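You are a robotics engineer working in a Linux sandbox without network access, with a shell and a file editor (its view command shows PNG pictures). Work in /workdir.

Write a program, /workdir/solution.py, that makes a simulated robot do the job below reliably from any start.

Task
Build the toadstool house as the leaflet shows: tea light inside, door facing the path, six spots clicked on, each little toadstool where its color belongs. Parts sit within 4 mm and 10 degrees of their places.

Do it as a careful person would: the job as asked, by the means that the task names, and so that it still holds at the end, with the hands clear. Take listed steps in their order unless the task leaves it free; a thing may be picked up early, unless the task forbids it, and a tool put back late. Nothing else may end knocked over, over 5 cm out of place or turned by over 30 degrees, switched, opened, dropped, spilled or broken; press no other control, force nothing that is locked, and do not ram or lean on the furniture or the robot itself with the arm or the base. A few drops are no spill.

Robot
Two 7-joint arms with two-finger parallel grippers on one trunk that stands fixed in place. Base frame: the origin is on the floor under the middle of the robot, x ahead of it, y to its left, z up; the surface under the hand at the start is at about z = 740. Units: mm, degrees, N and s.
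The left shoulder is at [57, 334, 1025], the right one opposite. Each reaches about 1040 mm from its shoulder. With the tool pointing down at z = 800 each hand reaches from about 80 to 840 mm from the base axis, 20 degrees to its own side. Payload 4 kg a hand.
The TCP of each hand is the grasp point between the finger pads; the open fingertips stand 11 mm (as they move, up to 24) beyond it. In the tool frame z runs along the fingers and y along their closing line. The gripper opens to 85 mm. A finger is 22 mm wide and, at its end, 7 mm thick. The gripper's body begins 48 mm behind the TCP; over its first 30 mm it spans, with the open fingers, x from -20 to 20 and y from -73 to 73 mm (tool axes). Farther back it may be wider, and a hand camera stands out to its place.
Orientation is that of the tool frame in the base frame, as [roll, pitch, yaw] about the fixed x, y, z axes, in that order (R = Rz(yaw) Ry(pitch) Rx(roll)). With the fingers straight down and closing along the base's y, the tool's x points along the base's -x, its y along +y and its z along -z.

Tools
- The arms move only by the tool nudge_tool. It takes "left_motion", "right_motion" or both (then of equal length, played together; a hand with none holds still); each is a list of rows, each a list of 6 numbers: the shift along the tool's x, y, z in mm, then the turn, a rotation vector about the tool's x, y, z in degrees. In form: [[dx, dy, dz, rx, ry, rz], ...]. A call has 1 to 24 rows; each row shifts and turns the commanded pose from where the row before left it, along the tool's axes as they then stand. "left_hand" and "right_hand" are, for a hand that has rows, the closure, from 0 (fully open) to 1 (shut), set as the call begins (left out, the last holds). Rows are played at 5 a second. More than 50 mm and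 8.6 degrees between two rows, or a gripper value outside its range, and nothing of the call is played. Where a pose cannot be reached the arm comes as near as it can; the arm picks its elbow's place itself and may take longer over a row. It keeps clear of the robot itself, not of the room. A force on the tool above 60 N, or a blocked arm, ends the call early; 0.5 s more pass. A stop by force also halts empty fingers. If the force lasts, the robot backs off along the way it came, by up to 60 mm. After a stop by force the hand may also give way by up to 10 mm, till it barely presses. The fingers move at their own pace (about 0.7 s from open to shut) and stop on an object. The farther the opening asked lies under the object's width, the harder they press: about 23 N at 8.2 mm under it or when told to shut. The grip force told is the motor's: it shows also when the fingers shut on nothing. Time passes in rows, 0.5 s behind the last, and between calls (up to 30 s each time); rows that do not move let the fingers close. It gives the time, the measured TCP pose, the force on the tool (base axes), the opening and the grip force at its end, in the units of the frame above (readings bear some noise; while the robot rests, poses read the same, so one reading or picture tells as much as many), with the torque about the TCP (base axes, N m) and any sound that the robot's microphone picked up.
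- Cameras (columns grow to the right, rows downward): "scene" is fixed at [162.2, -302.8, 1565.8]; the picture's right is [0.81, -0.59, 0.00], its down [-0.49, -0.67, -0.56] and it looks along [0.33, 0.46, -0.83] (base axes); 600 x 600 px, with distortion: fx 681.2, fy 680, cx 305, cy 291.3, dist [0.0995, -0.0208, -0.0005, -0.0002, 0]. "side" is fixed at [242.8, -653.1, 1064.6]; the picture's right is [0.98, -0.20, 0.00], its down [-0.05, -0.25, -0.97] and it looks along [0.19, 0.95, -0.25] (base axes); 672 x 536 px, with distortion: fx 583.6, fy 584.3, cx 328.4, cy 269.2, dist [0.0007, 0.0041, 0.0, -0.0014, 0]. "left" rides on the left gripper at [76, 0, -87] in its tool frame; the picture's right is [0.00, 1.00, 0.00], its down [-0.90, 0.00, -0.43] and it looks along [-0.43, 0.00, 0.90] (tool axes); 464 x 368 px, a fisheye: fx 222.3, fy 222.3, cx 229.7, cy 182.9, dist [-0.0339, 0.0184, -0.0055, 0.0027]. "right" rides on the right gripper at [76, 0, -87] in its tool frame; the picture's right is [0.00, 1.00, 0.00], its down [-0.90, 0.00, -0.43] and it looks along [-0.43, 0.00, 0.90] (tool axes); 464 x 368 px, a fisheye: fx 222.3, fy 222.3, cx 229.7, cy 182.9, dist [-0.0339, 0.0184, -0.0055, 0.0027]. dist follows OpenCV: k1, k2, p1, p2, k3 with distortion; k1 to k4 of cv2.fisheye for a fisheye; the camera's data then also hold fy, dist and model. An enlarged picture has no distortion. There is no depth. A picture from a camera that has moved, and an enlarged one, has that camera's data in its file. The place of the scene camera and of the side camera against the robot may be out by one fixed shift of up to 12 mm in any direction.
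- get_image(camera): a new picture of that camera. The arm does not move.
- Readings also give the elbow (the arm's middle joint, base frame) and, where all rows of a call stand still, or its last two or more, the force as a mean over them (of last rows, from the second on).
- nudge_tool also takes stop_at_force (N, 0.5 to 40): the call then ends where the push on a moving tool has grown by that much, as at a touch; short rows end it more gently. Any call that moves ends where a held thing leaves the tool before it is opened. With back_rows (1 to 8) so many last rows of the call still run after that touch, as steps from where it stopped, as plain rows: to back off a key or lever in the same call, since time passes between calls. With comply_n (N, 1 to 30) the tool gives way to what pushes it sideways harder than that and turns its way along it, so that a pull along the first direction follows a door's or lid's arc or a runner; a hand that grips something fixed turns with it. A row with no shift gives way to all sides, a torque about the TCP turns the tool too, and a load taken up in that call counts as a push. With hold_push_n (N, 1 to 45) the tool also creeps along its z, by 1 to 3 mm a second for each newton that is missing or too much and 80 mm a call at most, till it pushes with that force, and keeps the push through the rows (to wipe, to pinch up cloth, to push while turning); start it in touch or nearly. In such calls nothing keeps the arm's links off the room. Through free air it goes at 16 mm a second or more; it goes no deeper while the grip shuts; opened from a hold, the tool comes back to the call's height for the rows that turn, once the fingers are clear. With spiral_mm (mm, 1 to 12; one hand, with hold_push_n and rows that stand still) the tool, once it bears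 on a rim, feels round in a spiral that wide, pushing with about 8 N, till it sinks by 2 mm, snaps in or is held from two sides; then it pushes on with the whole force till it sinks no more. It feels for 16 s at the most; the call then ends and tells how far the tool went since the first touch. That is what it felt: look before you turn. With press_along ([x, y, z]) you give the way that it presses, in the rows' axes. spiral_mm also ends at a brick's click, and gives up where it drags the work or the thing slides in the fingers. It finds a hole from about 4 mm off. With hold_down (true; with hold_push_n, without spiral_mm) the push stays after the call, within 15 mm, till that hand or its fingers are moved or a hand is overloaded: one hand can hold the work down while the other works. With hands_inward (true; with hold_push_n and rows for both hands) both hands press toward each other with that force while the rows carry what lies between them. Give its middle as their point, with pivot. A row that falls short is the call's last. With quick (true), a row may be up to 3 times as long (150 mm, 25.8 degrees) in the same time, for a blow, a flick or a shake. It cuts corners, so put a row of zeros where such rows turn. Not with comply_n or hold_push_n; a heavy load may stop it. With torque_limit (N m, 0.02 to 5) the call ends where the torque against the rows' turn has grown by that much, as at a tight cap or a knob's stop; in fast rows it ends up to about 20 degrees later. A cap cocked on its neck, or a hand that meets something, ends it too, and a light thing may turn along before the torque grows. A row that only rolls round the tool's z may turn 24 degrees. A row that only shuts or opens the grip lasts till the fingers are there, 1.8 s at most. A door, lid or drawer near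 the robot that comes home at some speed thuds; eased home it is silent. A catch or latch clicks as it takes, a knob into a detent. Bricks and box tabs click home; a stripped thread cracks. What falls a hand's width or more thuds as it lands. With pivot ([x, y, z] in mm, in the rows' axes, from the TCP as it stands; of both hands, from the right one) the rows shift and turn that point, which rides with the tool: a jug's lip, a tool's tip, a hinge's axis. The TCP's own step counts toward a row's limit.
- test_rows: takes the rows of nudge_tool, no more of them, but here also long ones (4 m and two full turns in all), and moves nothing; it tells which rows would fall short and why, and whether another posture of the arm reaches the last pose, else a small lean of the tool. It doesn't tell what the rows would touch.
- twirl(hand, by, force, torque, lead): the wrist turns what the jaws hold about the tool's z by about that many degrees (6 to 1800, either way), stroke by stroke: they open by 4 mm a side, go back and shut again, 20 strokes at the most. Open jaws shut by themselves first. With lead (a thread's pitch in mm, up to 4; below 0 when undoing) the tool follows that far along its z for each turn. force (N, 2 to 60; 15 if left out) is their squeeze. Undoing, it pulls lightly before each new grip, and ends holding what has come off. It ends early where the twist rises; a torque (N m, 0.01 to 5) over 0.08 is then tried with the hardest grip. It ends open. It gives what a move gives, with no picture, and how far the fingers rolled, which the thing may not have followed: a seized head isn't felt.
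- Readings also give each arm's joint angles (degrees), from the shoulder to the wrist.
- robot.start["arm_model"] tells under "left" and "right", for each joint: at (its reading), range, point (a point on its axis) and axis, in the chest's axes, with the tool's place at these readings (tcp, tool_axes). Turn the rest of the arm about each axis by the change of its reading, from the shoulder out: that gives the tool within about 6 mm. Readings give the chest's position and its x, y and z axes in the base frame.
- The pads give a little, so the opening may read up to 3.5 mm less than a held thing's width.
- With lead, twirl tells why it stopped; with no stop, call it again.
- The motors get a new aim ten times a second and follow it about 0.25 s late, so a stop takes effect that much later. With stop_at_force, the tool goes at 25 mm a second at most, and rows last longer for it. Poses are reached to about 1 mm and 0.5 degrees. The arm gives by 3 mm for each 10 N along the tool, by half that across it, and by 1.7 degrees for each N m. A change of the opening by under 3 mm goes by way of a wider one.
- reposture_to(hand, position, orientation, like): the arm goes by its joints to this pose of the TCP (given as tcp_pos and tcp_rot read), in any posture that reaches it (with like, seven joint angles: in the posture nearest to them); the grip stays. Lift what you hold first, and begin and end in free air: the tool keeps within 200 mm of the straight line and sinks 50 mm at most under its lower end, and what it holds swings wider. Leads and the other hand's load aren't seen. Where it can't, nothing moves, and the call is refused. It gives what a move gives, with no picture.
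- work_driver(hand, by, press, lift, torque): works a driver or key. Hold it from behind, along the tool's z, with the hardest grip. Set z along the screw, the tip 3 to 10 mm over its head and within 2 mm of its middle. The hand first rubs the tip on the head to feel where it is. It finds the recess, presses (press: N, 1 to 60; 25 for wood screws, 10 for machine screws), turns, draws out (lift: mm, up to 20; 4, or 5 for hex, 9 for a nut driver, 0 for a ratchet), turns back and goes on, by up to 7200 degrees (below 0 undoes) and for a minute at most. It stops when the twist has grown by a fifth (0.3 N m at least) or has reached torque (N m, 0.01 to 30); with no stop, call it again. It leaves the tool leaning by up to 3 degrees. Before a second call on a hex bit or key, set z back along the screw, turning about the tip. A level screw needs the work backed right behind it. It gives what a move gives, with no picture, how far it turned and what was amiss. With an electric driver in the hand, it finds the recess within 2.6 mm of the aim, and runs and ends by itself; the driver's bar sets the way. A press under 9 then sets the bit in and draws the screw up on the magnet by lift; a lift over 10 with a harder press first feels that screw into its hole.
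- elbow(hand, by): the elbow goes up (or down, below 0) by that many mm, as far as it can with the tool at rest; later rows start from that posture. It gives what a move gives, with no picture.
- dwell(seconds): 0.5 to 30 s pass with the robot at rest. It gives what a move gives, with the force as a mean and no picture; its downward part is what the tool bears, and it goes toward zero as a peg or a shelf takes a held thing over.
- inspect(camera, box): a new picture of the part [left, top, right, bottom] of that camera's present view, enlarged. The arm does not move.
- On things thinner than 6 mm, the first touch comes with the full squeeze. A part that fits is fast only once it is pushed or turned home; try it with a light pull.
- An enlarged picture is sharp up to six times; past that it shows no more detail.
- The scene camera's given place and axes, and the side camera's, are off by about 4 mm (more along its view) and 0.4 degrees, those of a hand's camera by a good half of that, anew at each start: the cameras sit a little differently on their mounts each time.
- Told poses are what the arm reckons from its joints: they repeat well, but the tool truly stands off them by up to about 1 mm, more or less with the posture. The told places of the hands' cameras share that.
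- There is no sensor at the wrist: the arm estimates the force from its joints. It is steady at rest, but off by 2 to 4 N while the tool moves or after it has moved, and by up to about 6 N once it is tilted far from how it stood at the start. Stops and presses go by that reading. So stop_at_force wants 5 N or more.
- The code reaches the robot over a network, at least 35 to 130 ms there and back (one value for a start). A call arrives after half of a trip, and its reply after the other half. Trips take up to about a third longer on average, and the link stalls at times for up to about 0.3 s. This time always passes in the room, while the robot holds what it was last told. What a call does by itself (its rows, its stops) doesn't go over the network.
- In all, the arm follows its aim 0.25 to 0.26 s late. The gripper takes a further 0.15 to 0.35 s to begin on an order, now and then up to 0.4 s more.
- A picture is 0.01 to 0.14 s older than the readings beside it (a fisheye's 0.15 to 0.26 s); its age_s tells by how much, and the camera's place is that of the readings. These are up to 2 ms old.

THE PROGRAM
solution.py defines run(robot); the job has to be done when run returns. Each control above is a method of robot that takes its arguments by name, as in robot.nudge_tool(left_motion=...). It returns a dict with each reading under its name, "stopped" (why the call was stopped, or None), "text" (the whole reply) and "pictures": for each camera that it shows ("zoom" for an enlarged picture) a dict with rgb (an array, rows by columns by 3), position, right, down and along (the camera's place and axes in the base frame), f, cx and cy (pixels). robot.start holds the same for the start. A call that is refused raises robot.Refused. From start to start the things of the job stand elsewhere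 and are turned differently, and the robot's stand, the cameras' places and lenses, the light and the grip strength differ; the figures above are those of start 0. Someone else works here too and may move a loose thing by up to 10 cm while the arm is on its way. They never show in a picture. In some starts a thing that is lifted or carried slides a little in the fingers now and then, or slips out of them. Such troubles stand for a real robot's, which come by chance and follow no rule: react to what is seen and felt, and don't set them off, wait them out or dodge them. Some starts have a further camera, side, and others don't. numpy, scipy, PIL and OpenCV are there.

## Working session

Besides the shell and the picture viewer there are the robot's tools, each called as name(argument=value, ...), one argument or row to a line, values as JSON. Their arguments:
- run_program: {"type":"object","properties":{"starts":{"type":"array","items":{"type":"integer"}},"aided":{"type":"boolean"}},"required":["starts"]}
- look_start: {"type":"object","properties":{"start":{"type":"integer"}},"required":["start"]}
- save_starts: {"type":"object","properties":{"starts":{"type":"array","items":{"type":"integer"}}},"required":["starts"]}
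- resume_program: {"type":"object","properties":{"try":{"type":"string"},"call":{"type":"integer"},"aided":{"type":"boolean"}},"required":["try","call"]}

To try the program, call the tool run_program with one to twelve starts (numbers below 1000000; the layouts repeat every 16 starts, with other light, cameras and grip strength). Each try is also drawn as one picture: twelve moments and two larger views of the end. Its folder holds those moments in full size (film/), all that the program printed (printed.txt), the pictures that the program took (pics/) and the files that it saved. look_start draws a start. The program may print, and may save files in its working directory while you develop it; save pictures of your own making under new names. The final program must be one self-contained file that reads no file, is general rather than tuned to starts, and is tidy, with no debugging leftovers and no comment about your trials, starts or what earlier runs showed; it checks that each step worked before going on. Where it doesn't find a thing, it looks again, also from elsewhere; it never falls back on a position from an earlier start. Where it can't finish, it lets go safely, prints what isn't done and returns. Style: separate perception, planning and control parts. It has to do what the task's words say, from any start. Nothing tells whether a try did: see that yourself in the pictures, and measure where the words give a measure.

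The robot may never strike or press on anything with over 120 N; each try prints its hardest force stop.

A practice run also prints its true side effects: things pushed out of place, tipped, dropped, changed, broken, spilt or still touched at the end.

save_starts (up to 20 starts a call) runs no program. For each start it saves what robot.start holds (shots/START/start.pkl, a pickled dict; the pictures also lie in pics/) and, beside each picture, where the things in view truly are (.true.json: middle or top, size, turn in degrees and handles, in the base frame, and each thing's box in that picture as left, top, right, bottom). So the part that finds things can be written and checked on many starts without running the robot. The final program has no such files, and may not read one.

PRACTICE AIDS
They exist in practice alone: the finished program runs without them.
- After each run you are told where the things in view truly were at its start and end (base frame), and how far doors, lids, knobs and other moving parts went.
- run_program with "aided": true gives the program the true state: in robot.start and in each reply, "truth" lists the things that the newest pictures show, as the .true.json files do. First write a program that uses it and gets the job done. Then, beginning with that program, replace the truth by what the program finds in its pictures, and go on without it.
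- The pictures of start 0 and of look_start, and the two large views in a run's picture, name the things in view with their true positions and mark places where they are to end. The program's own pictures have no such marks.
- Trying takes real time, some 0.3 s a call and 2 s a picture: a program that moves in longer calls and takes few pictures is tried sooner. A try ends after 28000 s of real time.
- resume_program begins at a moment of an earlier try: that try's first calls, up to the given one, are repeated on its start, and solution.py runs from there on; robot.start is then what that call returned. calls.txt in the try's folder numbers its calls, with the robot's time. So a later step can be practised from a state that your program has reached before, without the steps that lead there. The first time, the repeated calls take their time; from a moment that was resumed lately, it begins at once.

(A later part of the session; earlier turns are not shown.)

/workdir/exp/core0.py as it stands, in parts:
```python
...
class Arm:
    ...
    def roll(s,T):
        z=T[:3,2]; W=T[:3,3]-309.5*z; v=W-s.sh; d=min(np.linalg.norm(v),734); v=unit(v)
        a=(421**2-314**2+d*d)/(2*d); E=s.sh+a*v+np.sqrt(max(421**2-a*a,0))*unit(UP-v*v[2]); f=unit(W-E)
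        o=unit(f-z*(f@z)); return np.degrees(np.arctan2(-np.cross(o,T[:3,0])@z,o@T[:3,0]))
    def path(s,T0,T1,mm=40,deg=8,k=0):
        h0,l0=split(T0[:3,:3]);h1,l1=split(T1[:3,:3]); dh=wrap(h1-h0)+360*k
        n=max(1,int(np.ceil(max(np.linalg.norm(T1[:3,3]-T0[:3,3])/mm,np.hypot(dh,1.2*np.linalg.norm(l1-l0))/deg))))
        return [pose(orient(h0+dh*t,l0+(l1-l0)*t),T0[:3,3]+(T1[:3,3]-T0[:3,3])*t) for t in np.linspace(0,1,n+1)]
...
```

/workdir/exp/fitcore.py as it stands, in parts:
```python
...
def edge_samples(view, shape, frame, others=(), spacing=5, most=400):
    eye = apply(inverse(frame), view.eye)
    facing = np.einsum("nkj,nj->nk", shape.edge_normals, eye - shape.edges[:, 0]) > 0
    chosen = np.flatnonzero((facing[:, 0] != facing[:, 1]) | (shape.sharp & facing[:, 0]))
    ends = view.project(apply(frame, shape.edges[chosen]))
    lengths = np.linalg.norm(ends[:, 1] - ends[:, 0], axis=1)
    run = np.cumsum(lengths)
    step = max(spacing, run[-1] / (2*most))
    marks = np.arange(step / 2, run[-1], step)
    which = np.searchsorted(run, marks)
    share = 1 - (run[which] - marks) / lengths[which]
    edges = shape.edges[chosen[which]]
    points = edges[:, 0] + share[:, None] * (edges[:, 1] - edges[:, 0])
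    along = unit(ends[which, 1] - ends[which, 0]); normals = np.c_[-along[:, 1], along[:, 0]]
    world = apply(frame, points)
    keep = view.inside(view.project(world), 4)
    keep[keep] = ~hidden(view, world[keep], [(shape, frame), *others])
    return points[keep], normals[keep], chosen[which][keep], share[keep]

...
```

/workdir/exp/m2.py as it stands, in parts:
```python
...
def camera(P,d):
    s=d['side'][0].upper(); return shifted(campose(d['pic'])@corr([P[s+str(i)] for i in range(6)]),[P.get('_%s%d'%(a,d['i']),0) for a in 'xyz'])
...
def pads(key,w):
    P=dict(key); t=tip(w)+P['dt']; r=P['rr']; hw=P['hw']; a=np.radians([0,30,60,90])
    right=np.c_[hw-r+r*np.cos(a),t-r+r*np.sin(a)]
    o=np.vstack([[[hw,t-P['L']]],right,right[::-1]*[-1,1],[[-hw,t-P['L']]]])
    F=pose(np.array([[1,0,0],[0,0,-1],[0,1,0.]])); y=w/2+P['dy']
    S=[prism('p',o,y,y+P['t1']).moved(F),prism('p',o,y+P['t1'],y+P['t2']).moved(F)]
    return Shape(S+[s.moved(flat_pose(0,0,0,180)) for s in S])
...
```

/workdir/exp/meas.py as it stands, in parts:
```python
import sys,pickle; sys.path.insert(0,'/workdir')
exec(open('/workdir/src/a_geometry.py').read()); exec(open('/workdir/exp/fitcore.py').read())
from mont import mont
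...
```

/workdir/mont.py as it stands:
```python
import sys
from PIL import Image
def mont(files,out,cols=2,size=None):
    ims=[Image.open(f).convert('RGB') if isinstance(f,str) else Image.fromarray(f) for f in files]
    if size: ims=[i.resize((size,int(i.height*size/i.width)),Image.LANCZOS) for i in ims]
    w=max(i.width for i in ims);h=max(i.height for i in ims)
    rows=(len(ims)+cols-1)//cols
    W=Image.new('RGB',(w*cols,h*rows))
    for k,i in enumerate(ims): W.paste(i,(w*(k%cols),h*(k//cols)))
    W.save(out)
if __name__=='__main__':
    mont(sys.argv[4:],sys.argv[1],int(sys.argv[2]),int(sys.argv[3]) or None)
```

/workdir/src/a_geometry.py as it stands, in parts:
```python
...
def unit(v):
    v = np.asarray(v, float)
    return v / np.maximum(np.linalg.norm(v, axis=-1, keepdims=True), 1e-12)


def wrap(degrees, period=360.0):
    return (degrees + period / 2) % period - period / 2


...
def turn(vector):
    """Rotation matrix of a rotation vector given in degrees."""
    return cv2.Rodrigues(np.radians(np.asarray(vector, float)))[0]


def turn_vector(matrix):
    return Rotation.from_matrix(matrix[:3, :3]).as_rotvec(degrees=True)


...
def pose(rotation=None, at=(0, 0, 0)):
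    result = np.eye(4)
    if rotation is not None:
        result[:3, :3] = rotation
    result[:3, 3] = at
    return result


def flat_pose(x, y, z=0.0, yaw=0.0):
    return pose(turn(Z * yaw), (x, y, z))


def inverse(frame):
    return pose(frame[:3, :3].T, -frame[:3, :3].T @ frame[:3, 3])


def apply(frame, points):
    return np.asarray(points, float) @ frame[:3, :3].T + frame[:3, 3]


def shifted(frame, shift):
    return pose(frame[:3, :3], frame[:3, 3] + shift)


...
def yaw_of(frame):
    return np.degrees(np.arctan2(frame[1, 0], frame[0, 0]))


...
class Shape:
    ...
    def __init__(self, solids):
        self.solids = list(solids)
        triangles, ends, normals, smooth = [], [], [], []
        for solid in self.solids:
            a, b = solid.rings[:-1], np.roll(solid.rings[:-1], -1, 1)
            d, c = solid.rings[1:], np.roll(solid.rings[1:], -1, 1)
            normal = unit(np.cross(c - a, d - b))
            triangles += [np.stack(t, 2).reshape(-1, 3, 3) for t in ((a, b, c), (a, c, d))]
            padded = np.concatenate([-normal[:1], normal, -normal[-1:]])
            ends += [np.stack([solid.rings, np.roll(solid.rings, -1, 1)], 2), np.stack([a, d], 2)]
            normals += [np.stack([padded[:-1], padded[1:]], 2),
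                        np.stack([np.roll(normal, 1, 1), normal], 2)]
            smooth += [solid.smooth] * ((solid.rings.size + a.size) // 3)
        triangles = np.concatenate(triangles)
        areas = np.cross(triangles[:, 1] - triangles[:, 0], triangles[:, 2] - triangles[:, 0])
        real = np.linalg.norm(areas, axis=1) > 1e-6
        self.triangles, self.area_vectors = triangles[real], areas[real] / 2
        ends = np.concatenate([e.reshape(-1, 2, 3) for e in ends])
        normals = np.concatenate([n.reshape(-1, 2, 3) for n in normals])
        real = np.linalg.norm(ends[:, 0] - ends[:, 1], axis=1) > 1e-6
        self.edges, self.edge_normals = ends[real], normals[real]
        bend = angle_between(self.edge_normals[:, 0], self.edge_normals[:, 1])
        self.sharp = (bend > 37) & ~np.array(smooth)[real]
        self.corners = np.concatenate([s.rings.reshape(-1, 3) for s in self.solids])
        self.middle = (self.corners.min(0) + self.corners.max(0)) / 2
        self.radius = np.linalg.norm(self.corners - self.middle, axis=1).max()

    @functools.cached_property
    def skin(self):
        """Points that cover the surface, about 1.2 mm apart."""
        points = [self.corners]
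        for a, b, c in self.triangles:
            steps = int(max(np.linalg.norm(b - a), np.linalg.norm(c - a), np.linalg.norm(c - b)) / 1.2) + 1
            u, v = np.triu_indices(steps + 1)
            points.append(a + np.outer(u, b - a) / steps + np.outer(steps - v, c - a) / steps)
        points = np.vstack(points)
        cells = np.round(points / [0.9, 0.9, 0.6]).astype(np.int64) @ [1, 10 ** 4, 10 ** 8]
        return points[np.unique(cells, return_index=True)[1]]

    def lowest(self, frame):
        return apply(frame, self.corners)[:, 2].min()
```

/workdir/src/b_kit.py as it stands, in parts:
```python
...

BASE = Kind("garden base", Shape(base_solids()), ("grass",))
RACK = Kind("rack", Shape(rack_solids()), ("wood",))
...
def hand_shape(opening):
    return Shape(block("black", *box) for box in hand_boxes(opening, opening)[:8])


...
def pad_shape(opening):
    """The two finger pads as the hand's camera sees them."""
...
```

View /tmp/m.png

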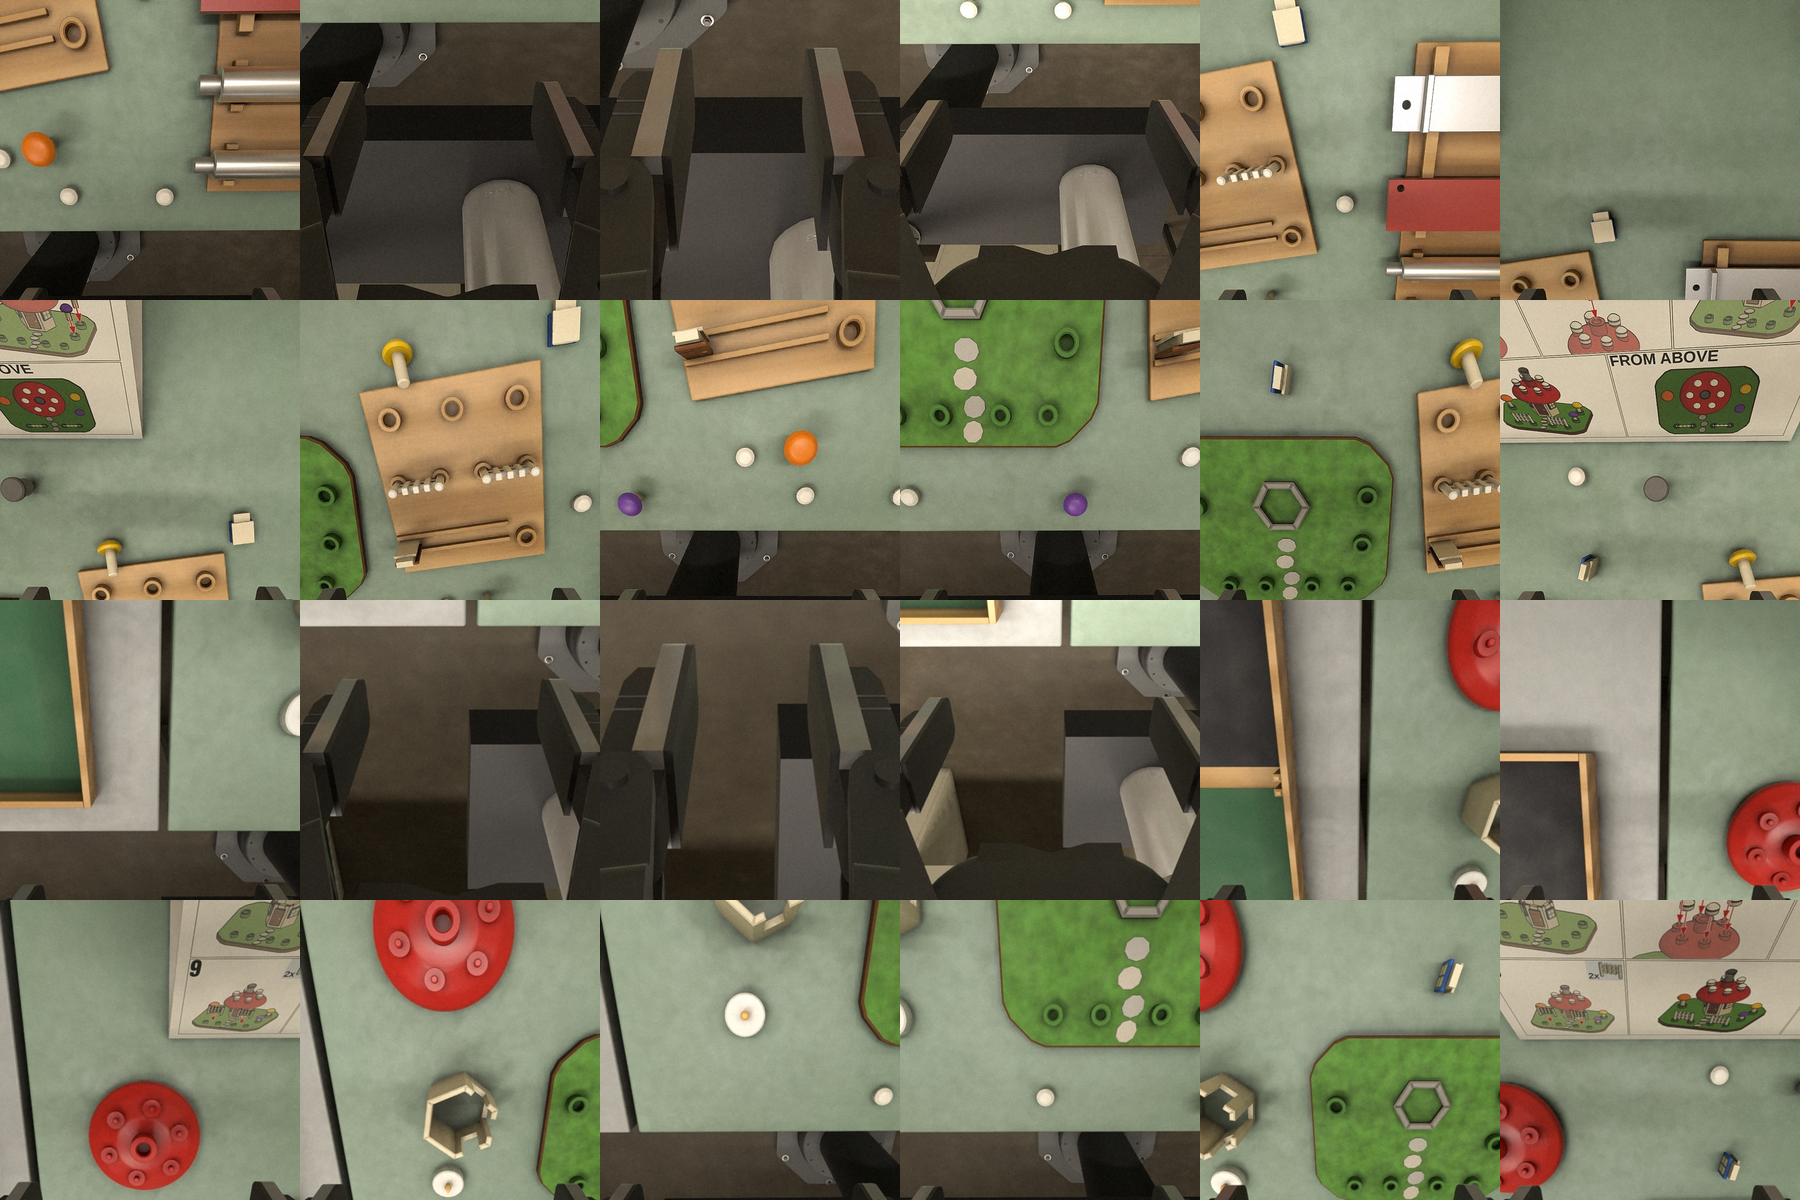

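```bash
cd /workdir; cat > /tmp/v.py <<'E'
import pickle,sys
sys.path.insert(0,'/workdir')
from mont import mont
ims=[]
for s in (0,1,5,6,9,10,11,15):
    d=[x for x in pickle.load(open(f'/workdir/runs/006_start{s}/collect.pkl','rb')) if x['name']=='survey']
    for x in d:
        if x['target'][0]==750 and x['target'][1] in (-120,30,180,330): ims.append(x['pic']['rgb'])
mont(ims,'/tmp/m.png',8,230)
E
python3 /tmp/v.py
```

```text
(no output)
```

View /tmp/m.png

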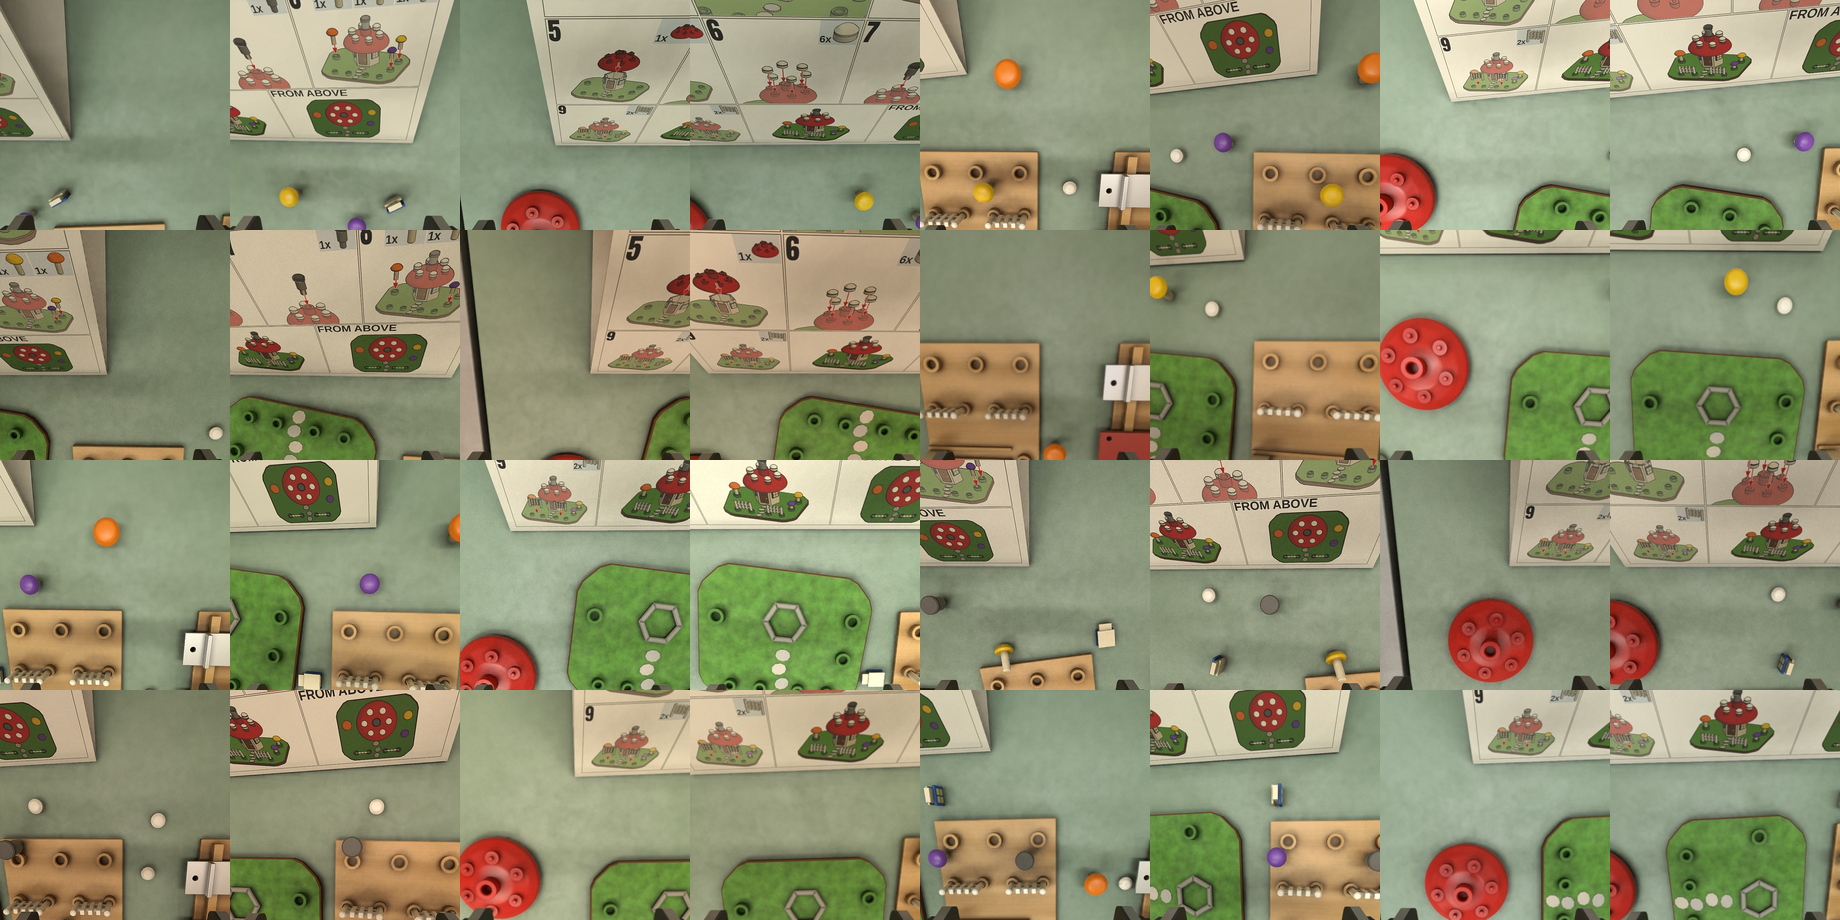

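```bash
cd /workdir
python3 - <<'E'
import re
p='/workdir/src/a_geometry.py'
s=open(p).read()
s=s.replace('''        triangles, ends, normals, smooth = [], [], [], []
''','''        triangles, colours, ends, normals, smooth = [], [], [], [], []
''')
s=s.replace('''            padded = np.concatenate''','''            colours += [solid.colour] * (2 * a.size // 3)
            padded = np.concatenate''')
s=s.replace('''        self.triangles, self.area_vectors = triangles[real], areas[real] / 2
''','''        self.triangles, self.area_vectors = triangles[real], areas[real] / 2
        self.colours = np.array(colours)[real]
''')
s=s.replace('''    def lowest(self, frame):''','''    @functools.cached_property
    def patches(self):
        """Equal shares of the surface: their middles, area vectors and colours."""
        count = 360
        run = np.cumsum(np.linalg.norm(self.area_vectors, axis=1))
        face = np.searchsorted(run, (np.arange(count) + 0.5) * run[-1] / count)
        weights = np.random.default_rng(0).dirichlet((1, 1, 1), count)
        return (np.einsum("nk,nkj->nj", weights, self.triangles[face]),
                unit(self.area_vectors[face]) * run[-1] / count, self.colours[face])

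    def lowest(self, frame):''')
open(p,'w').write(s)
E
cat > src/c_edges.py <<'E'
# =============================================================================
# Perception: pictures, and fitting a model to their edges
# =============================================================================

class View:
    """One undistorted picture, the pose of its camera and what the hand puts in its way."""

    def __init__(self, picture, camera, screens=(), cast=(0, 0)):
        self.rgb, self.camera, self.screens, self.cast = picture["rgb"], camera, list(screens), cast
        self.f, self.centre = picture["f"], np.array([picture["cx"], picture["cy"]])
        self.eye = camera[:3, 3]
        self.size = np.array(self.rgb.shape[1::-1])

    @functools.cached_property
    def tone(self):
        return cv2.GaussianBlur(np.log(self.rgb.astype(np.float32) + 25), (0, 0), 0.8)

    def project(self, points):
        local = (points - self.eye) @ self.camera[:3, :3]
        return self.centre + self.f * local[..., :2] / np.maximum(local[..., 2:], 1.0)

    def on_level(self, pixels, height):
        """Where the rays of these pixels meet a level plane."""
        flat = (np.asarray(pixels, float) - self.centre) / self.f
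        rays = flat @ self.camera[:3, :2].T + self.camera[:3, 2]
        return self.eye + rays * (height - self.eye[2]) / np.minimum(rays[..., 2:], -0.05)

    def inside(self, pixels, margin=0):
        return np.all((pixels >= margin) & (pixels <= self.size - 1 - margin), axis=-1)

    def scale(self, point):
        """Pixels per mm at that point."""
        return self.f / max((point - self.eye) @ self.camera[:3, 2], 1.0)

    def outline_mask(self, bodies, grow=0.0):
        """The pixels that these bodies (shape, frame) cover, grown by some mm."""
        mask = np.zeros(self.rgb.shape[:2], np.uint8)
        for shape, frame in bodies:
            for solid in shape.solids:
                corners = apply(frame, solid.rings.reshape(-1, 3))
                hull = cv2.convexHull(np.round(self.project(corners)).astype(np.int32))
                cv2.fillConvexPoly(mask, hull, 1)
                if grow:
                    cv2.polylines(mask, [hull], True, 1, int(np.clip(2 * grow * self.scale(corners[0]), 1, 40)))
        return mask > 0


def hidden(eye, points, bodies):
    """Which points are screened from the eye by one of the bodies (shape, frame)."""
    rays = points - eye
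    lengths = np.linalg.norm(rays, axis=1)
    result = np.zeros(len(points), bool)
    for shape, frame in bodies:
        to_middle = apply(frame, shape.middle) - eye
        near = np.flatnonzero(~result & (np.linalg.norm(np.cross(rays, to_middle), axis=1) < shape.radius * lengths))
        if not len(near):
            continue
        corners = shape.triangles - apply(inverse(frame), eye)
        facing = np.sum(shape.area_vectors * corners[:, 0], 1) < 0
        corners, normals = corners[facing], shape.area_vectors[facing]
        direction = (rays[near] @ frame[:3, :3]).astype(np.float32)
        sides = np.cross(corners, np.roll(corners, -1, 1)).astype(np.float32)
        ray, face = np.nonzero((direction @ sides[:, 0].T < 0) & (direction @ sides[:, 1].T < 0)
                               & (direction @ sides[:, 2].T < 0))
        share = np.sum(normals[face] * corners[face, 0], 1) / np.sum(normals[face] * direction[ray], 1)
        result[near[ray[(1 - share) * lengths[near[ray]] > 0.6]]] = True
    return result


def edge_samples(view, shape, frame, others=(), most=350):
    """Points on the model's visible edges (model frame) and their normals in the picture."""
    eye = apply(inverse(frame), view.eye)
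    facing = np.einsum("nkj,nj->nk", shape.edge_normals, eye - shape.edges[:, 0]) > 0
    edges = shape.edges[(facing[:, 0] != facing[:, 1]) | (shape.sharp & facing[:, 0])]
    ends = view.project(apply(frame, edges))
    lengths = np.linalg.norm(ends[:, 1] - ends[:, 0], axis=1).clip(1e-6, 3000)
    run = np.cumsum(lengths)
    marks = np.arange(1.0, run[-1], 3.0)
    which = np.searchsorted(run, marks)
    share = 1 - (run[which] - marks) / lengths[which]
    points = edges[which, 0] + share[:, None] * (edges[which, 1] - edges[which, 0])
    kept = np.flatnonzero(view.inside(view.project(apply(frame, points)), 4))
    kept = kept[::len(kept) // (2 * most) + 1]
    kept = kept[~hidden(view.eye, apply(frame, points[kept]), [*view.screens, (shape, frame), *others])]
    along = unit(ends[which[kept], 1] - ends[which[kept], 0])
    return points[kept], np.c_[-along[:, 1], along[:, 0]]


def edge_profiles(view, pixels, normals, reach):
    """The picture's contrast along each normal, from -reach to reach pixels."""
    if not len(pixels):
        return np.zeros((0, 2 * reach + 1))
    steps = np.arange(-reach - 1, reach + 2)
    grid = (pixels[:, None] + steps[None, :, None] * normals[:, None]).astype(np.float32)
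    along = np.c_[-normals[:, 1], normals[:, 0]].astype(np.float32)[:, None]
    tone = sum(cv2.remap(view.tone, grid + k * along, None, cv2.INTER_LINEAR, borderMode=cv2.BORDER_REPLICATE)
               for k in (-1.5, 0, 1.5)) / 3
    return np.linalg.norm(tone[:, 2:] - tone[:, :-2], axis=2)


def nearest_peaks(profiles, width):
    """For each profile the offset and the strength (0 to 1) of the likeliest edge."""
    reach = profiles.shape[1] // 2
    a, b, c = profiles[:, :-2], profiles[:, 1:-1], profiles[:, 2:]
    offsets = np.arange(1 - reach, reach) + np.clip(0.5 * (a - c) / np.minimum(a - 2 * b + c, -1e-6), -1, 1)
    strength = np.where((b >= a) & (b > c) & (b > 0.035), b / (b + 0.1), 0)
    best = np.arange(len(b)), (strength * np.exp(-0.5 * (offsets / width) ** 2)).argmax(1)
    return offsets[best], strength[best]


@dataclass
class Fit:
    frame: np.ndarray
    support: float              # share of the model's edges that the pictures bear out
    samples: int


GUESSES = np.vstack([np.zeros(6), np.random.default_rng(0).normal(size=(2500, 6))])


def fit_edges(views, shapes, frame, spread, axes=None, others=()):
    """Moves a model (one shape, or one for each view) till its edges lie on those of the pictures.

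    spread holds the doubt (mm, degrees) along and about the axes, by default the room's
    axes through the model's origin.
    """
    shapes = shapes if isinstance(shapes, list) else [shapes] * len(views)
    axes = pose(at=frame[:3, 3]) if axes is None else axes
    spread, motion = np.array(spread, float), np.zeros(6)

    def moved(by):
        return axes @ pose(turn(by[3:]), by[:3]) @ inverse(axes) @ frame

    def measure(samples, reach):
        profiles, slopes = [], []
        nudged = [moved(motion + 0.01 * step) for step in np.eye(6)]
        for view, (points, normals) in zip(views, samples):
            pixels = view.project(apply(moved(motion), points))
            profiles.append(edge_profiles(view, pixels, normals, reach))
            slopes.append(np.stack([np.sum((view.project(apply(f, points)) - pixels) * normals, 1) / 0.01
                                    for f in nudged], 1))
        return np.vstack(profiles), np.vstack(slopes)

    def sample():
        return [edge_samples(view, shape, moved(motion), others) for view, shape in zip(views, shapes)]

    profiles, slopes = measure(sample(), 45)
    if len(profiles) < 12:
        return Fit(frame, 0.0, len(profiles))
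    thinned = slice(None, None, len(profiles) // 400 + 1)
    strength = ndimage.gaussian_filter1d(profiles[thinned] / (profiles[thinned] + 0.15), 1.2, axis=1)
    for narrowing in (1.0, 0.3):
        guesses = motion + GUESSES * spread * narrowing
        columns = np.clip(np.round(guesses @ slopes[thinned].T).astype(int) + 45, 0, 90)
        merit = strength[np.arange(len(strength)), columns].mean(1) - 0.003 * np.sum((guesses / spread) ** 2, 1)
        motion = guesses[merit.argmax()]
    for widths in ((3.0, 2.0), (1.6, 1.3, 1.1, 1.1)):
        samples = sample()
        for width in widths:
            profiles, slopes = measure(samples, 9)
            offsets, strength = nearest_peaks(profiles, width)
            weights = strength / (1 + (offsets / width) ** 2) ** 2 / 6
            motion = motion + np.linalg.solve(slopes.T @ (slopes * weights[:, None]) + np.diag(spread ** -2.0),
                                              slopes.T @ (weights * offsets) - motion / spread ** 2)
    borne = np.minimum(strength / 0.5, 1) * (np.abs(offsets) < 1.6)
    return Fit(moved(motion), borne.sum() / max(len(borne), 1), len(borne))


def calibrated_mount(pictures, openings, mount):
    """The camera's pose on the hand, put right by pictures of the finger pads."""
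    views = [View(picture, mount) for picture in pictures]
    fit = fit_edges(views, [pad_shape(round(opening, 1)) for opening in openings], np.eye(4),
                    (2, 2, 2, 0.2, 0.2, 0.2), mount)
    return inverse(fit.frame) @ mount, fit.support
E
cat > exp/dev.py <<'E'
import sys,pickle,glob,json,time; sys.path.insert(0,'/workdir')
for _f in sorted(glob.glob('/workdir/src/[a-z]_*.py')): exec(compile(open(_f).read(),_f,'exec'))
from mont import mont
np.set_printoptions(precision=2,suppress=True,linewidth=170)
def overlay(view,bodies,sc=2):
    im=cv2.resize(view.rgb,None,fx=sc,fy=sc,interpolation=cv2.INTER_CUBIC)
    for k,(shape,frame) in enumerate(bodies):
        P=edge_samples(view,shape,frame,bodies[:k]+bodies[k+1:],1500)[0]
        for p in view.project(apply(frame,P)): cv2.circle(im,tuple(np.round(((p+.5)*sc-.5)*8).astype(int)),5,(0,255,255),-1,cv2.LINE_AA,3)
    return im
def truth(s):
    out={}
    for f in glob.glob(f'/workdir/shots/{s%16}/pics/*.true.json'):
        for t in json.load(open(f))['things']: out[(t['name'],tuple(t['centre']))]=t
    return list(out.values())
NAMES={'garden base':BASE,'battery tea light':TEA_LIGHT,'house wall':WALL,'door panel':DOOR,'window panel':WINDOW,'toadstool roof':ROOF,'chimney':CHIMNEY}
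def kind_of(t):
    n=t['name']
    if n in NAMES: return NAMES[n]
    if n=='little toadstool': return TOADSTOOLS[{46:'orange',40:'yellow',36:'purple'}[int(t['size'][2])]]
    if 'spot' in n: return SPOT
    if 'fence' in n: return FENCE
    if 'rack' in n and abs(t['size'][0]-169)<40 and abs(t['size'][1]-201)<10: return RACK
def true_frame(t): return flat_pose(t['centre'][0],t['centre'][1],t['foot_top_z'][0],t['yaw'])
def load(s): return pickle.load(open(f'/workdir/runs/006_start{s}/collect.pkl','rb'))
STARTS=(0,1,5,6,9,10,11,15)
E
cat > /tmp/t.py <<'E'
exec(open('/workdir/exp/dev.py').read())
print({(t['name'],tuple(t['size'])) for s in range(16) for t in truth(s)})
ims=[]
for s in STARTS:
    D=load(s)
    for side in ('left','right'):
        P=[d for d in D if d['name']=='pads' and d['side']==side]
        t=time.time(); m,sup=calibrated_mount([d['pic'] for d in P],[d['width'] for d in P],P[0]['mount'])
        c=inverse(P[0]['mount'])@m
        print(s,side,c[:3,3],turn_vector(c),'%.2f %.2fs'%(sup,time.time()-t),[d['width'] for d in P])
        if s in (0,10): ims+=[overlay(View(d['pic'],m),[(pad_shape(d['width']),np.eye(4))],1) for d in P]
mont(ims,'/tmp/m.png',6,320)
E
python3 /tmp/t.py
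```

```text
{('toadstool roof', (122.0, 122.0, 56.0)), ('little toadstool', (31.0, 31.0, 46.0)), ('battery tea light', (38.0, 38.0, 36.0)), ('window panel', (25.0, 12.0, 33.0)), ('picket fence', (52.0, 8.0, 44.0)), ('roof spot', (19.0, 19.0, 12.0)), ('garden base', (240.0, 200.0, 23.0)), ('house wall', (75.0, 65.0, 62.0)), ('door panel', (25.0, 12.0, 52.0)), ('little toadstool', (25.0, 25.0, 36.0)), ('chimney', (24.0, 24.0, 42.0)), ('little toadstool', (27.0, 27.0, 40.0))}
0 left [-1.06  1.07 -0.  ] [-0.11  0.02  0.06] 0.58 0.10s [59.3, 25.3, 85.1]
0 right [0.56 2.82 4.76] [-0.17  0.07  0.05] 0.71 0.09s [59.3, 25.3, 84.7]
1 left [-0.2   1.22  2.63] [-0.07  0.19 -0.06] 0.66 0.09s [59.3, 25.1, 84.7]
1 right [1.34 0.97 3.38] [-0.    0.    0.13] 0.41 0.09s [59.3, 25.1, 85.1]
5 left [-0.48  4.24  3.6 ] [-0.1  -0.01  0.01] 0.43 0.10s [59.2, 25.2, 85.1]
5 right [1.25 0.4  0.86] [0.02 0.03 0.24] 0.65 0.08s [59.2, 25.2, 85.1]
6 left [-0.61  1.    4.06] [ 0.02 -0.03 -0.01] 0.63 0.09s [59.2, 25.2, 85.2]
6 right [2.05 1.79 2.56] [-0.11 -0.01  0.05] 0.49 0.08s [60.0, 25.2, 85.2]
9 left [ 0.22 -2.59  0.12] [-0.03 -0.02 -0.08] 0.59 0.09s [59.3, 25.2, 85.3]
9 right [-1.39 -1.56  0.3 ] [ 0.09 -0.06 -0.11] 0.63 0.07s [59.3, 25.2, 84.8]
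10 left [0.18 1.84 2.4 ] [-0.   -0.11  0.32] 0.65 0.06s [59.2, 25.2, 85.2]
10 right [0.5  0.17 0.63] [-0.06 -0.05  0.09] 0.67 0.06s [59.2, 25.2, 85.2]
11 left [-1.68  1.78  3.7 ] [-0.01  0.01 -0.02] 0.76 0.09s [59.3, 25.4, 84.6]
11 right [-2.26  1.71  2.35] [-0.05  0.04 -0.05] 0.47 0.09s [59.3, 25.4, 85.0]
15 left [0.05 0.16 0.04] [-0.02 -0.03  0.  ] 0.46 0.09s [59.0, 25.2, 85.3]
15 right [-0.91  1.33  0.2 ] [ 0.01 -0.02  0.06] 0.51 0.09s [59.0, 25.2, 85.0]
```

View /tmp/m.png

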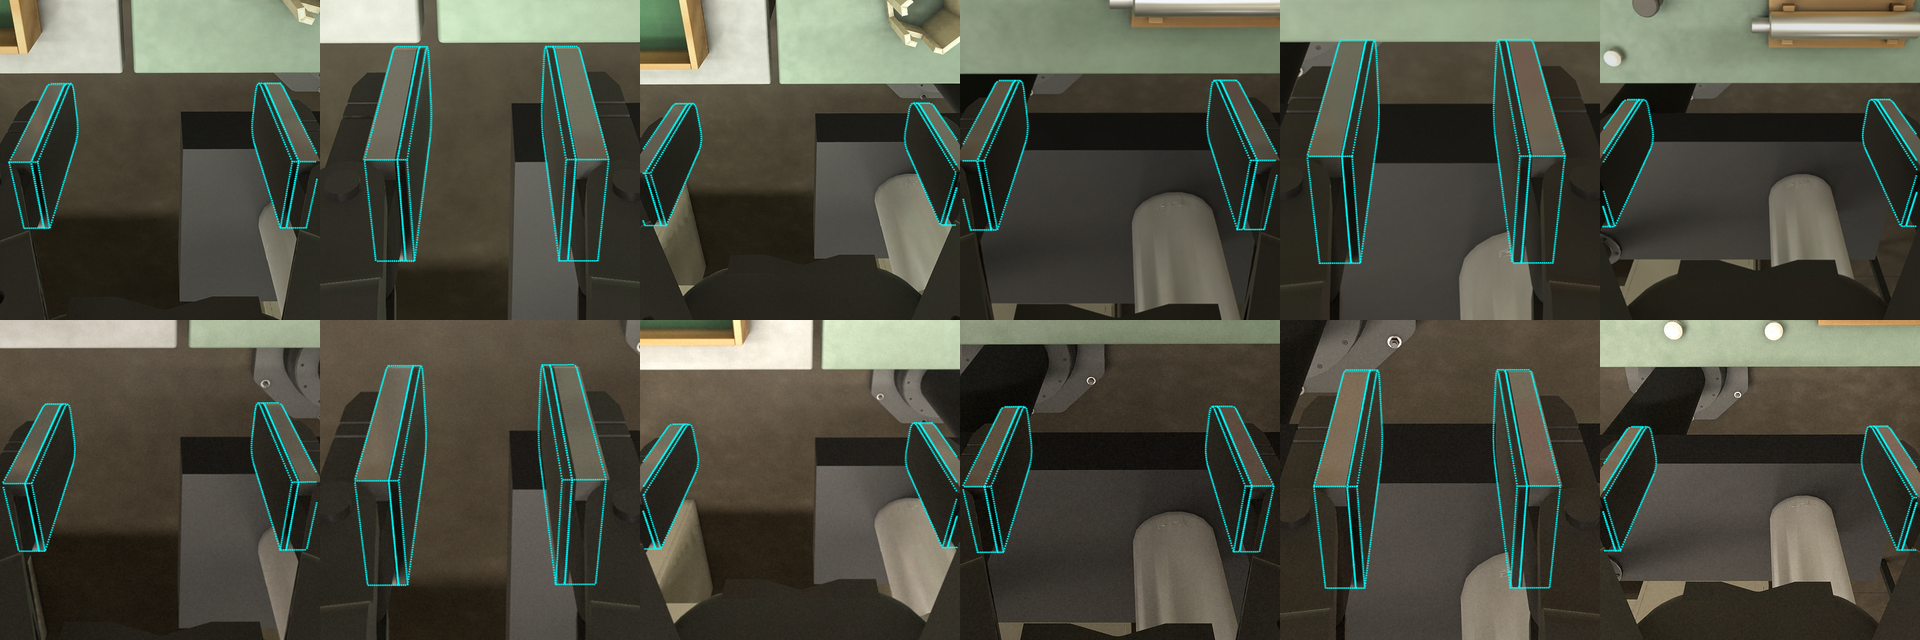

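```bash
cd /workdir; cat >> exp/dev.py <<'E'
def survey_views(s):
    D=load(s); M={}
    for side in ('left','right'):
        P=[d for d in D if d['name']=='pads' and d['side']==side]
        M[side]=calibrated_mount([d['pic'] for d in P],[d['width'] for d in P],P[0]['mount'])[0]
    V=[]
    for d in D:
        if d['name']=='survey':
            v=View(d['pic'],d['T']@M[d['side']],[(hand_shape(85),d['T'])]); v.side=d['side']; V.append(v)
    return V
E
cat > /tmp/t.py <<'E'
exec(open('/workdir/exp/dev.py').read())
for s in STARTS:
    V=survey_views(s); T=truth(s)
    b=[t for t in T if t['name']=='garden base'][0]; F=true_frame(b)
    for side in ('left','right'):
        t=time.time()
        f=fit_edges([v for v in V if v.side==side],BASE.shape,F,(2,2,3,.05,.05,1))
        f=fit_edges([v for v in V if v.side==side],BASE.shape,f.frame,(2,2,3,.05,.05,1))
        print(s,side,f.frame[:3,3]-F[:3,3],'%.2f sup %.2f n %d %.2fs'%(wrap(yaw_of(f.frame)-yaw_of(F)),f.support,f.samples,time.time()-t))
E
python3 /tmp/t.py
```

```text
0 left [-1.07 -0.19 -2.2 ] 0.04 sup 0.80 n 2044 0.29s
0 right [-0.36  0.15 -1.56] 0.03 sup 0.84 n 1189 0.22s
1 left [ 1.63  0.94 -1.58] -0.19 sup 0.80 n 2980 0.38s
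1 right [-0.51  0.05  5.2 ] 0.08 sup 0.89 n 1322 0.22s
5 left [-1.77  0.34  8.52] -0.68 sup 0.83 n 2216 0.30s
5 right [-0.59 -0.22 -3.82] -0.53 sup 0.84 n 2359 0.38s
6 left [-0.52  0.56 -0.05] 0.05 sup 0.80 n 1937 0.30s
6 right [-2.18 -0.78 -1.7 ] -0.16 sup 0.84 n 892 0.17s
9 left [-1.82 -0.23 -1.45] -0.04 sup 0.79 n 2215 0.32s
9 right [0.59 1.31 2.87] 0.17 sup 0.88 n 732 0.17s
10 left [-2.02  0.05 -1.9 ] -0.40 sup 0.73 n 1878 0.26s
10 right [-0.19 -0.41 -2.39] -0.36 sup 0.88 n 1819 0.25s
11 left [-1.16  0.56 -1.83] 0.02 sup 0.69 n 2718 0.35s
11 right [-1.28  0.74  2.55] -0.29 sup 0.77 n 910 0.19s
15 left [-1.98  0.24 -2.  ] -0.16 sup 0.83 n 1787 0.26s
15 right [-0.42  0.29 -1.13] 0.02 sup 0.76 n 897 0.17s
```

```bash
cd /workdir; cat > /tmp/t.py <<'E'
exec(open('/workdir/exp/dev.py').read())
import matplotlib; matplotlib.use('Agg'); import matplotlib.pyplot as plt
E
python3 /tmp/t.py 2>&1 | tail -1
cat > exp/colours.py <<'E'
exec(open('/workdir/exp/dev.py').read())
out=[]
for s in STARTS:
    V=survey_views(s); T=truth(s); bodies=[]
    for t in T:
        k=kind_of(t)
        if k is None or t['tilt']>1: continue
        F=shifted(true_frame(t),[0,0,-1.5]); bodies.append((k,F))
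    for k,F in bodies:
        if k is FENCE:
            pass
    for vi,v in enumerate(V):
        L=cv2.GaussianBlur(v.rgb.astype(np.float32),(0,0),1.0)
        B=[(k.shape,F) for k,F in bodies]
        # table: ground points not covered, within table
        gx,gy=np.meshgrid(np.arange(290,680,8.),np.arange(-190,500,8.)); G=np.c_[gx.ravel(),gy.ravel(),np.full(gx.size,740.)]
        px=v.project(G); ok=v.inside(px,3); m=v.outline_mask(B+v.screens,3); px=np.round(px[ok]).astype(int); px=px[~m[px[:,1],px[:,0]]]
        if len(px)<60: continue
        c=L[px[:,1],px[:,0]]; g=np.log(c+4); 
        gr=g[:,1]-g[:,0]; sel=gr>np.percentile(gr,75)-0.12
        table=np.median(g[sel],0)
        out.append((s,v.side,vi,'table',c[sel],table))
        for i,(k,F) in enumerate(bodies):
            if not v.inside(v.project(apply(F,k.shape.middle)),-20 if k is BASE else 20): continue
            f=fit_edges([v],k.shape,F,(1.5,1.5,.3,.05,.05,1),others=B[:i]+B[i+1:])
            if f.support<0.45: continue
            P,N,C=k.shape.patches; P=apply(f.frame,P); N=N@f.frame[:3,:3].T
            cos=np.sum(unit(N)*unit(v.eye-P),1); ok=(cos>0.35)&v.inside(v.project(P),3)
            ok[ok]=~hidden(v.eye,P[ok],v.screens+B[:i]+B[i+1:]+[(k.shape,f.frame)])
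            px=np.round(v.project(P[ok])).astype(int)
            for col in set(C[ok]): out.append((s,v.side,vi,k.name+':'+col,L[px[:,1],px[:,0]][C[ok]==col],table))
pickle.dump(out,open('/tmp/col.pkl','wb'))
def feat(g): return np.c_[g[:,0]-g[:,1],g[:,2]-g[:,1],g.mean(1)]
for s in STARTS:
    for side in ('left','right'):
        t=feat(np.array([o[5] for o in out if o[0]==s and o[1]==side and o[3]=='table']))
        print(s,side,t.mean(0),t.std(0),np.exp(t[:,2].min()).round(),np.exp(t[:,2].max()).round())
for n in sorted({o[3] for o in out}):
    f=np.vstack([feat(np.log(o[4]+4)-o[5]) for o in out if o[3]==n])
    print('%-26s'%n,len(f),np.median(f,0),np.percentile(f,10,0),np.percentile(f,90,0))
E
python3 exp/colours.py
```

```text
ModuleNotFoundError: No module named 'matplotlib'
0 left [-0.11 -0.16  5.03] [0.   0.   0.06] 141.0 166.0
0 right [-0.07 -0.2   4.94] [0.09 0.06 0.09] 111.0 154.0
1 left [-0.09 -0.15  5.17] [0.   0.01 0.08] 155.0 196.0
1 right [-0.06 -0.19  4.94] [0.   0.01 0.11] 114.0 165.0
5 left [ 0.   -0.22  4.96] [0.   0.   0.05] 133.0 152.0
5 right [-0.03 -0.24  4.86] [0.09 0.06 0.07] 108.0 141.0
6 left [-0.08 -0.17  5.1 ] [0.   0.01 0.11] 129.0 187.0
6 right [-0.01 -0.23  4.83] [0.1  0.06 0.12] 108.0 152.0
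9 left [-0.1  -0.17  5.19] [0.01 0.01 0.07] 164.0 198.0
9 right [-0.08 -0.21  4.94] [0.01 0.01 0.13] 113.0 169.0
10 left [-0.07 -0.16  5.02] [0.   0.   0.04] 142.0 165.0
10 right [-0.04 -0.21  4.9 ] [0.09 0.05 0.07] 113.0 143.0
11 left [-0.04 -0.21  5.05] [0.   0.01 0.05] 143.0 167.0
11 right [ 0.01 -0.24  4.88] [0.1  0.06 0.11] 105.0 154.0
15 left [-0.1  -0.14  5.08] [0.   0.01 0.06] 144.0 179.0
15 right [-0.1  -0.17  4.99] [0.01 0.01 0.1 ] 127.0 176.0
chimney:slate              1157 [ 0.14  0.04 -0.42] [ 0.07 -0.07 -0.94] [ 0.16  0.08 -0.27]
door:beige                 493 [ 0.24 -0.19 -0.23] [ 0.16 -0.25 -0.73] [ 0.31 -0.02  0.42]
door:brown                 100 [ 0.48 -0.28 -0.79] [ 0.25 -0.55 -1.81] [ 0.6  -0.13 -0.22]
fence:white                1373 [ 0.18 -0.03 -0.12] [-0.05 -0.19 -0.59] [0.3  0.11 0.47]
garden base:brown          29 [ 0.21 -0.32 -0.6 ] [ 0.07 -0.4  -0.86] [ 0.35 -0.18 -0.41]
garden base:grass          1324 [-0.25 -0.59 -0.44] [-0.27 -0.64 -0.63] [-0.21 -0.5  -0.33]
garden base:stone          93 [0.13 0.04 0.06] [ 0.05 -0.08 -0.33] [0.14 0.07 0.22]
orange toadstool:beige     89 [ 0.17 -0.16 -0.67] [ 0.11 -0.23 -0.96] [ 0.31 -0.1  -0.49]
orange toadstool:orange    1828 [ 0.68 -0.95 -0.37] [ 0.56 -1.29 -0.59] [ 0.73 -0.44 -0.03]
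purple toadstool:beige     136 [ 0.14 -0.12 -0.68] [ 0.08 -0.19 -0.92] [ 0.31  0.03 -0.56]
purple toadstool:purple    1698 [ 0.52  0.81 -0.29] [ 0.37  0.58 -0.51] [ 0.58  0.89 -0.05]
roof:red                   1668 [ 1.3  -0.05 -0.71] [ 0.8  -0.12 -0.92] [ 1.46  0.08 -0.27]
spot:white                 7296 [0.12 0.06 0.36] [ 0.07 -0.01 -0.3 ] [0.14 0.11 0.5 ]
table                      61268 [ 0.  0. -0.] [-0.01 -0.02 -0.18] [0.02 0.02 0.06]
tea light:flame            108 [ 0.27 -0.27  0.02] [ 0.19 -0.42 -0.21] [ 0.31 -0.08  0.23]
tea light:white            1998 [0.1  0.08 0.38] [ 0.07 -0.02 -0.35] [0.13 0.15 0.47]
wall:beige                 842 [ 0.16 -0.15 -0.37] [ 0.12 -0.19 -0.86] [ 0.2  -0.03  0.24]
window:beige               814 [ 0.14 -0.03 -0.16] [ 0.08 -0.14 -0.82] [0.18 0.05 0.4 ]
window:blue                560 [-0.09  0.27 -0.62] [-0.32 -0.31 -1.09] [ 0.16  0.61 -0.35]
yellow toadstool:beige     43 [-0.18  0.05 -0.35] [-0.21 -0.48 -0.81] [ 0.2   0.1  -0.21]
yellow toadstool:yellow    1404 [ 0.3  -1.39 -0.26] [ 0.2  -1.83 -0.47] [ 0.33 -0.74  0.05]
```

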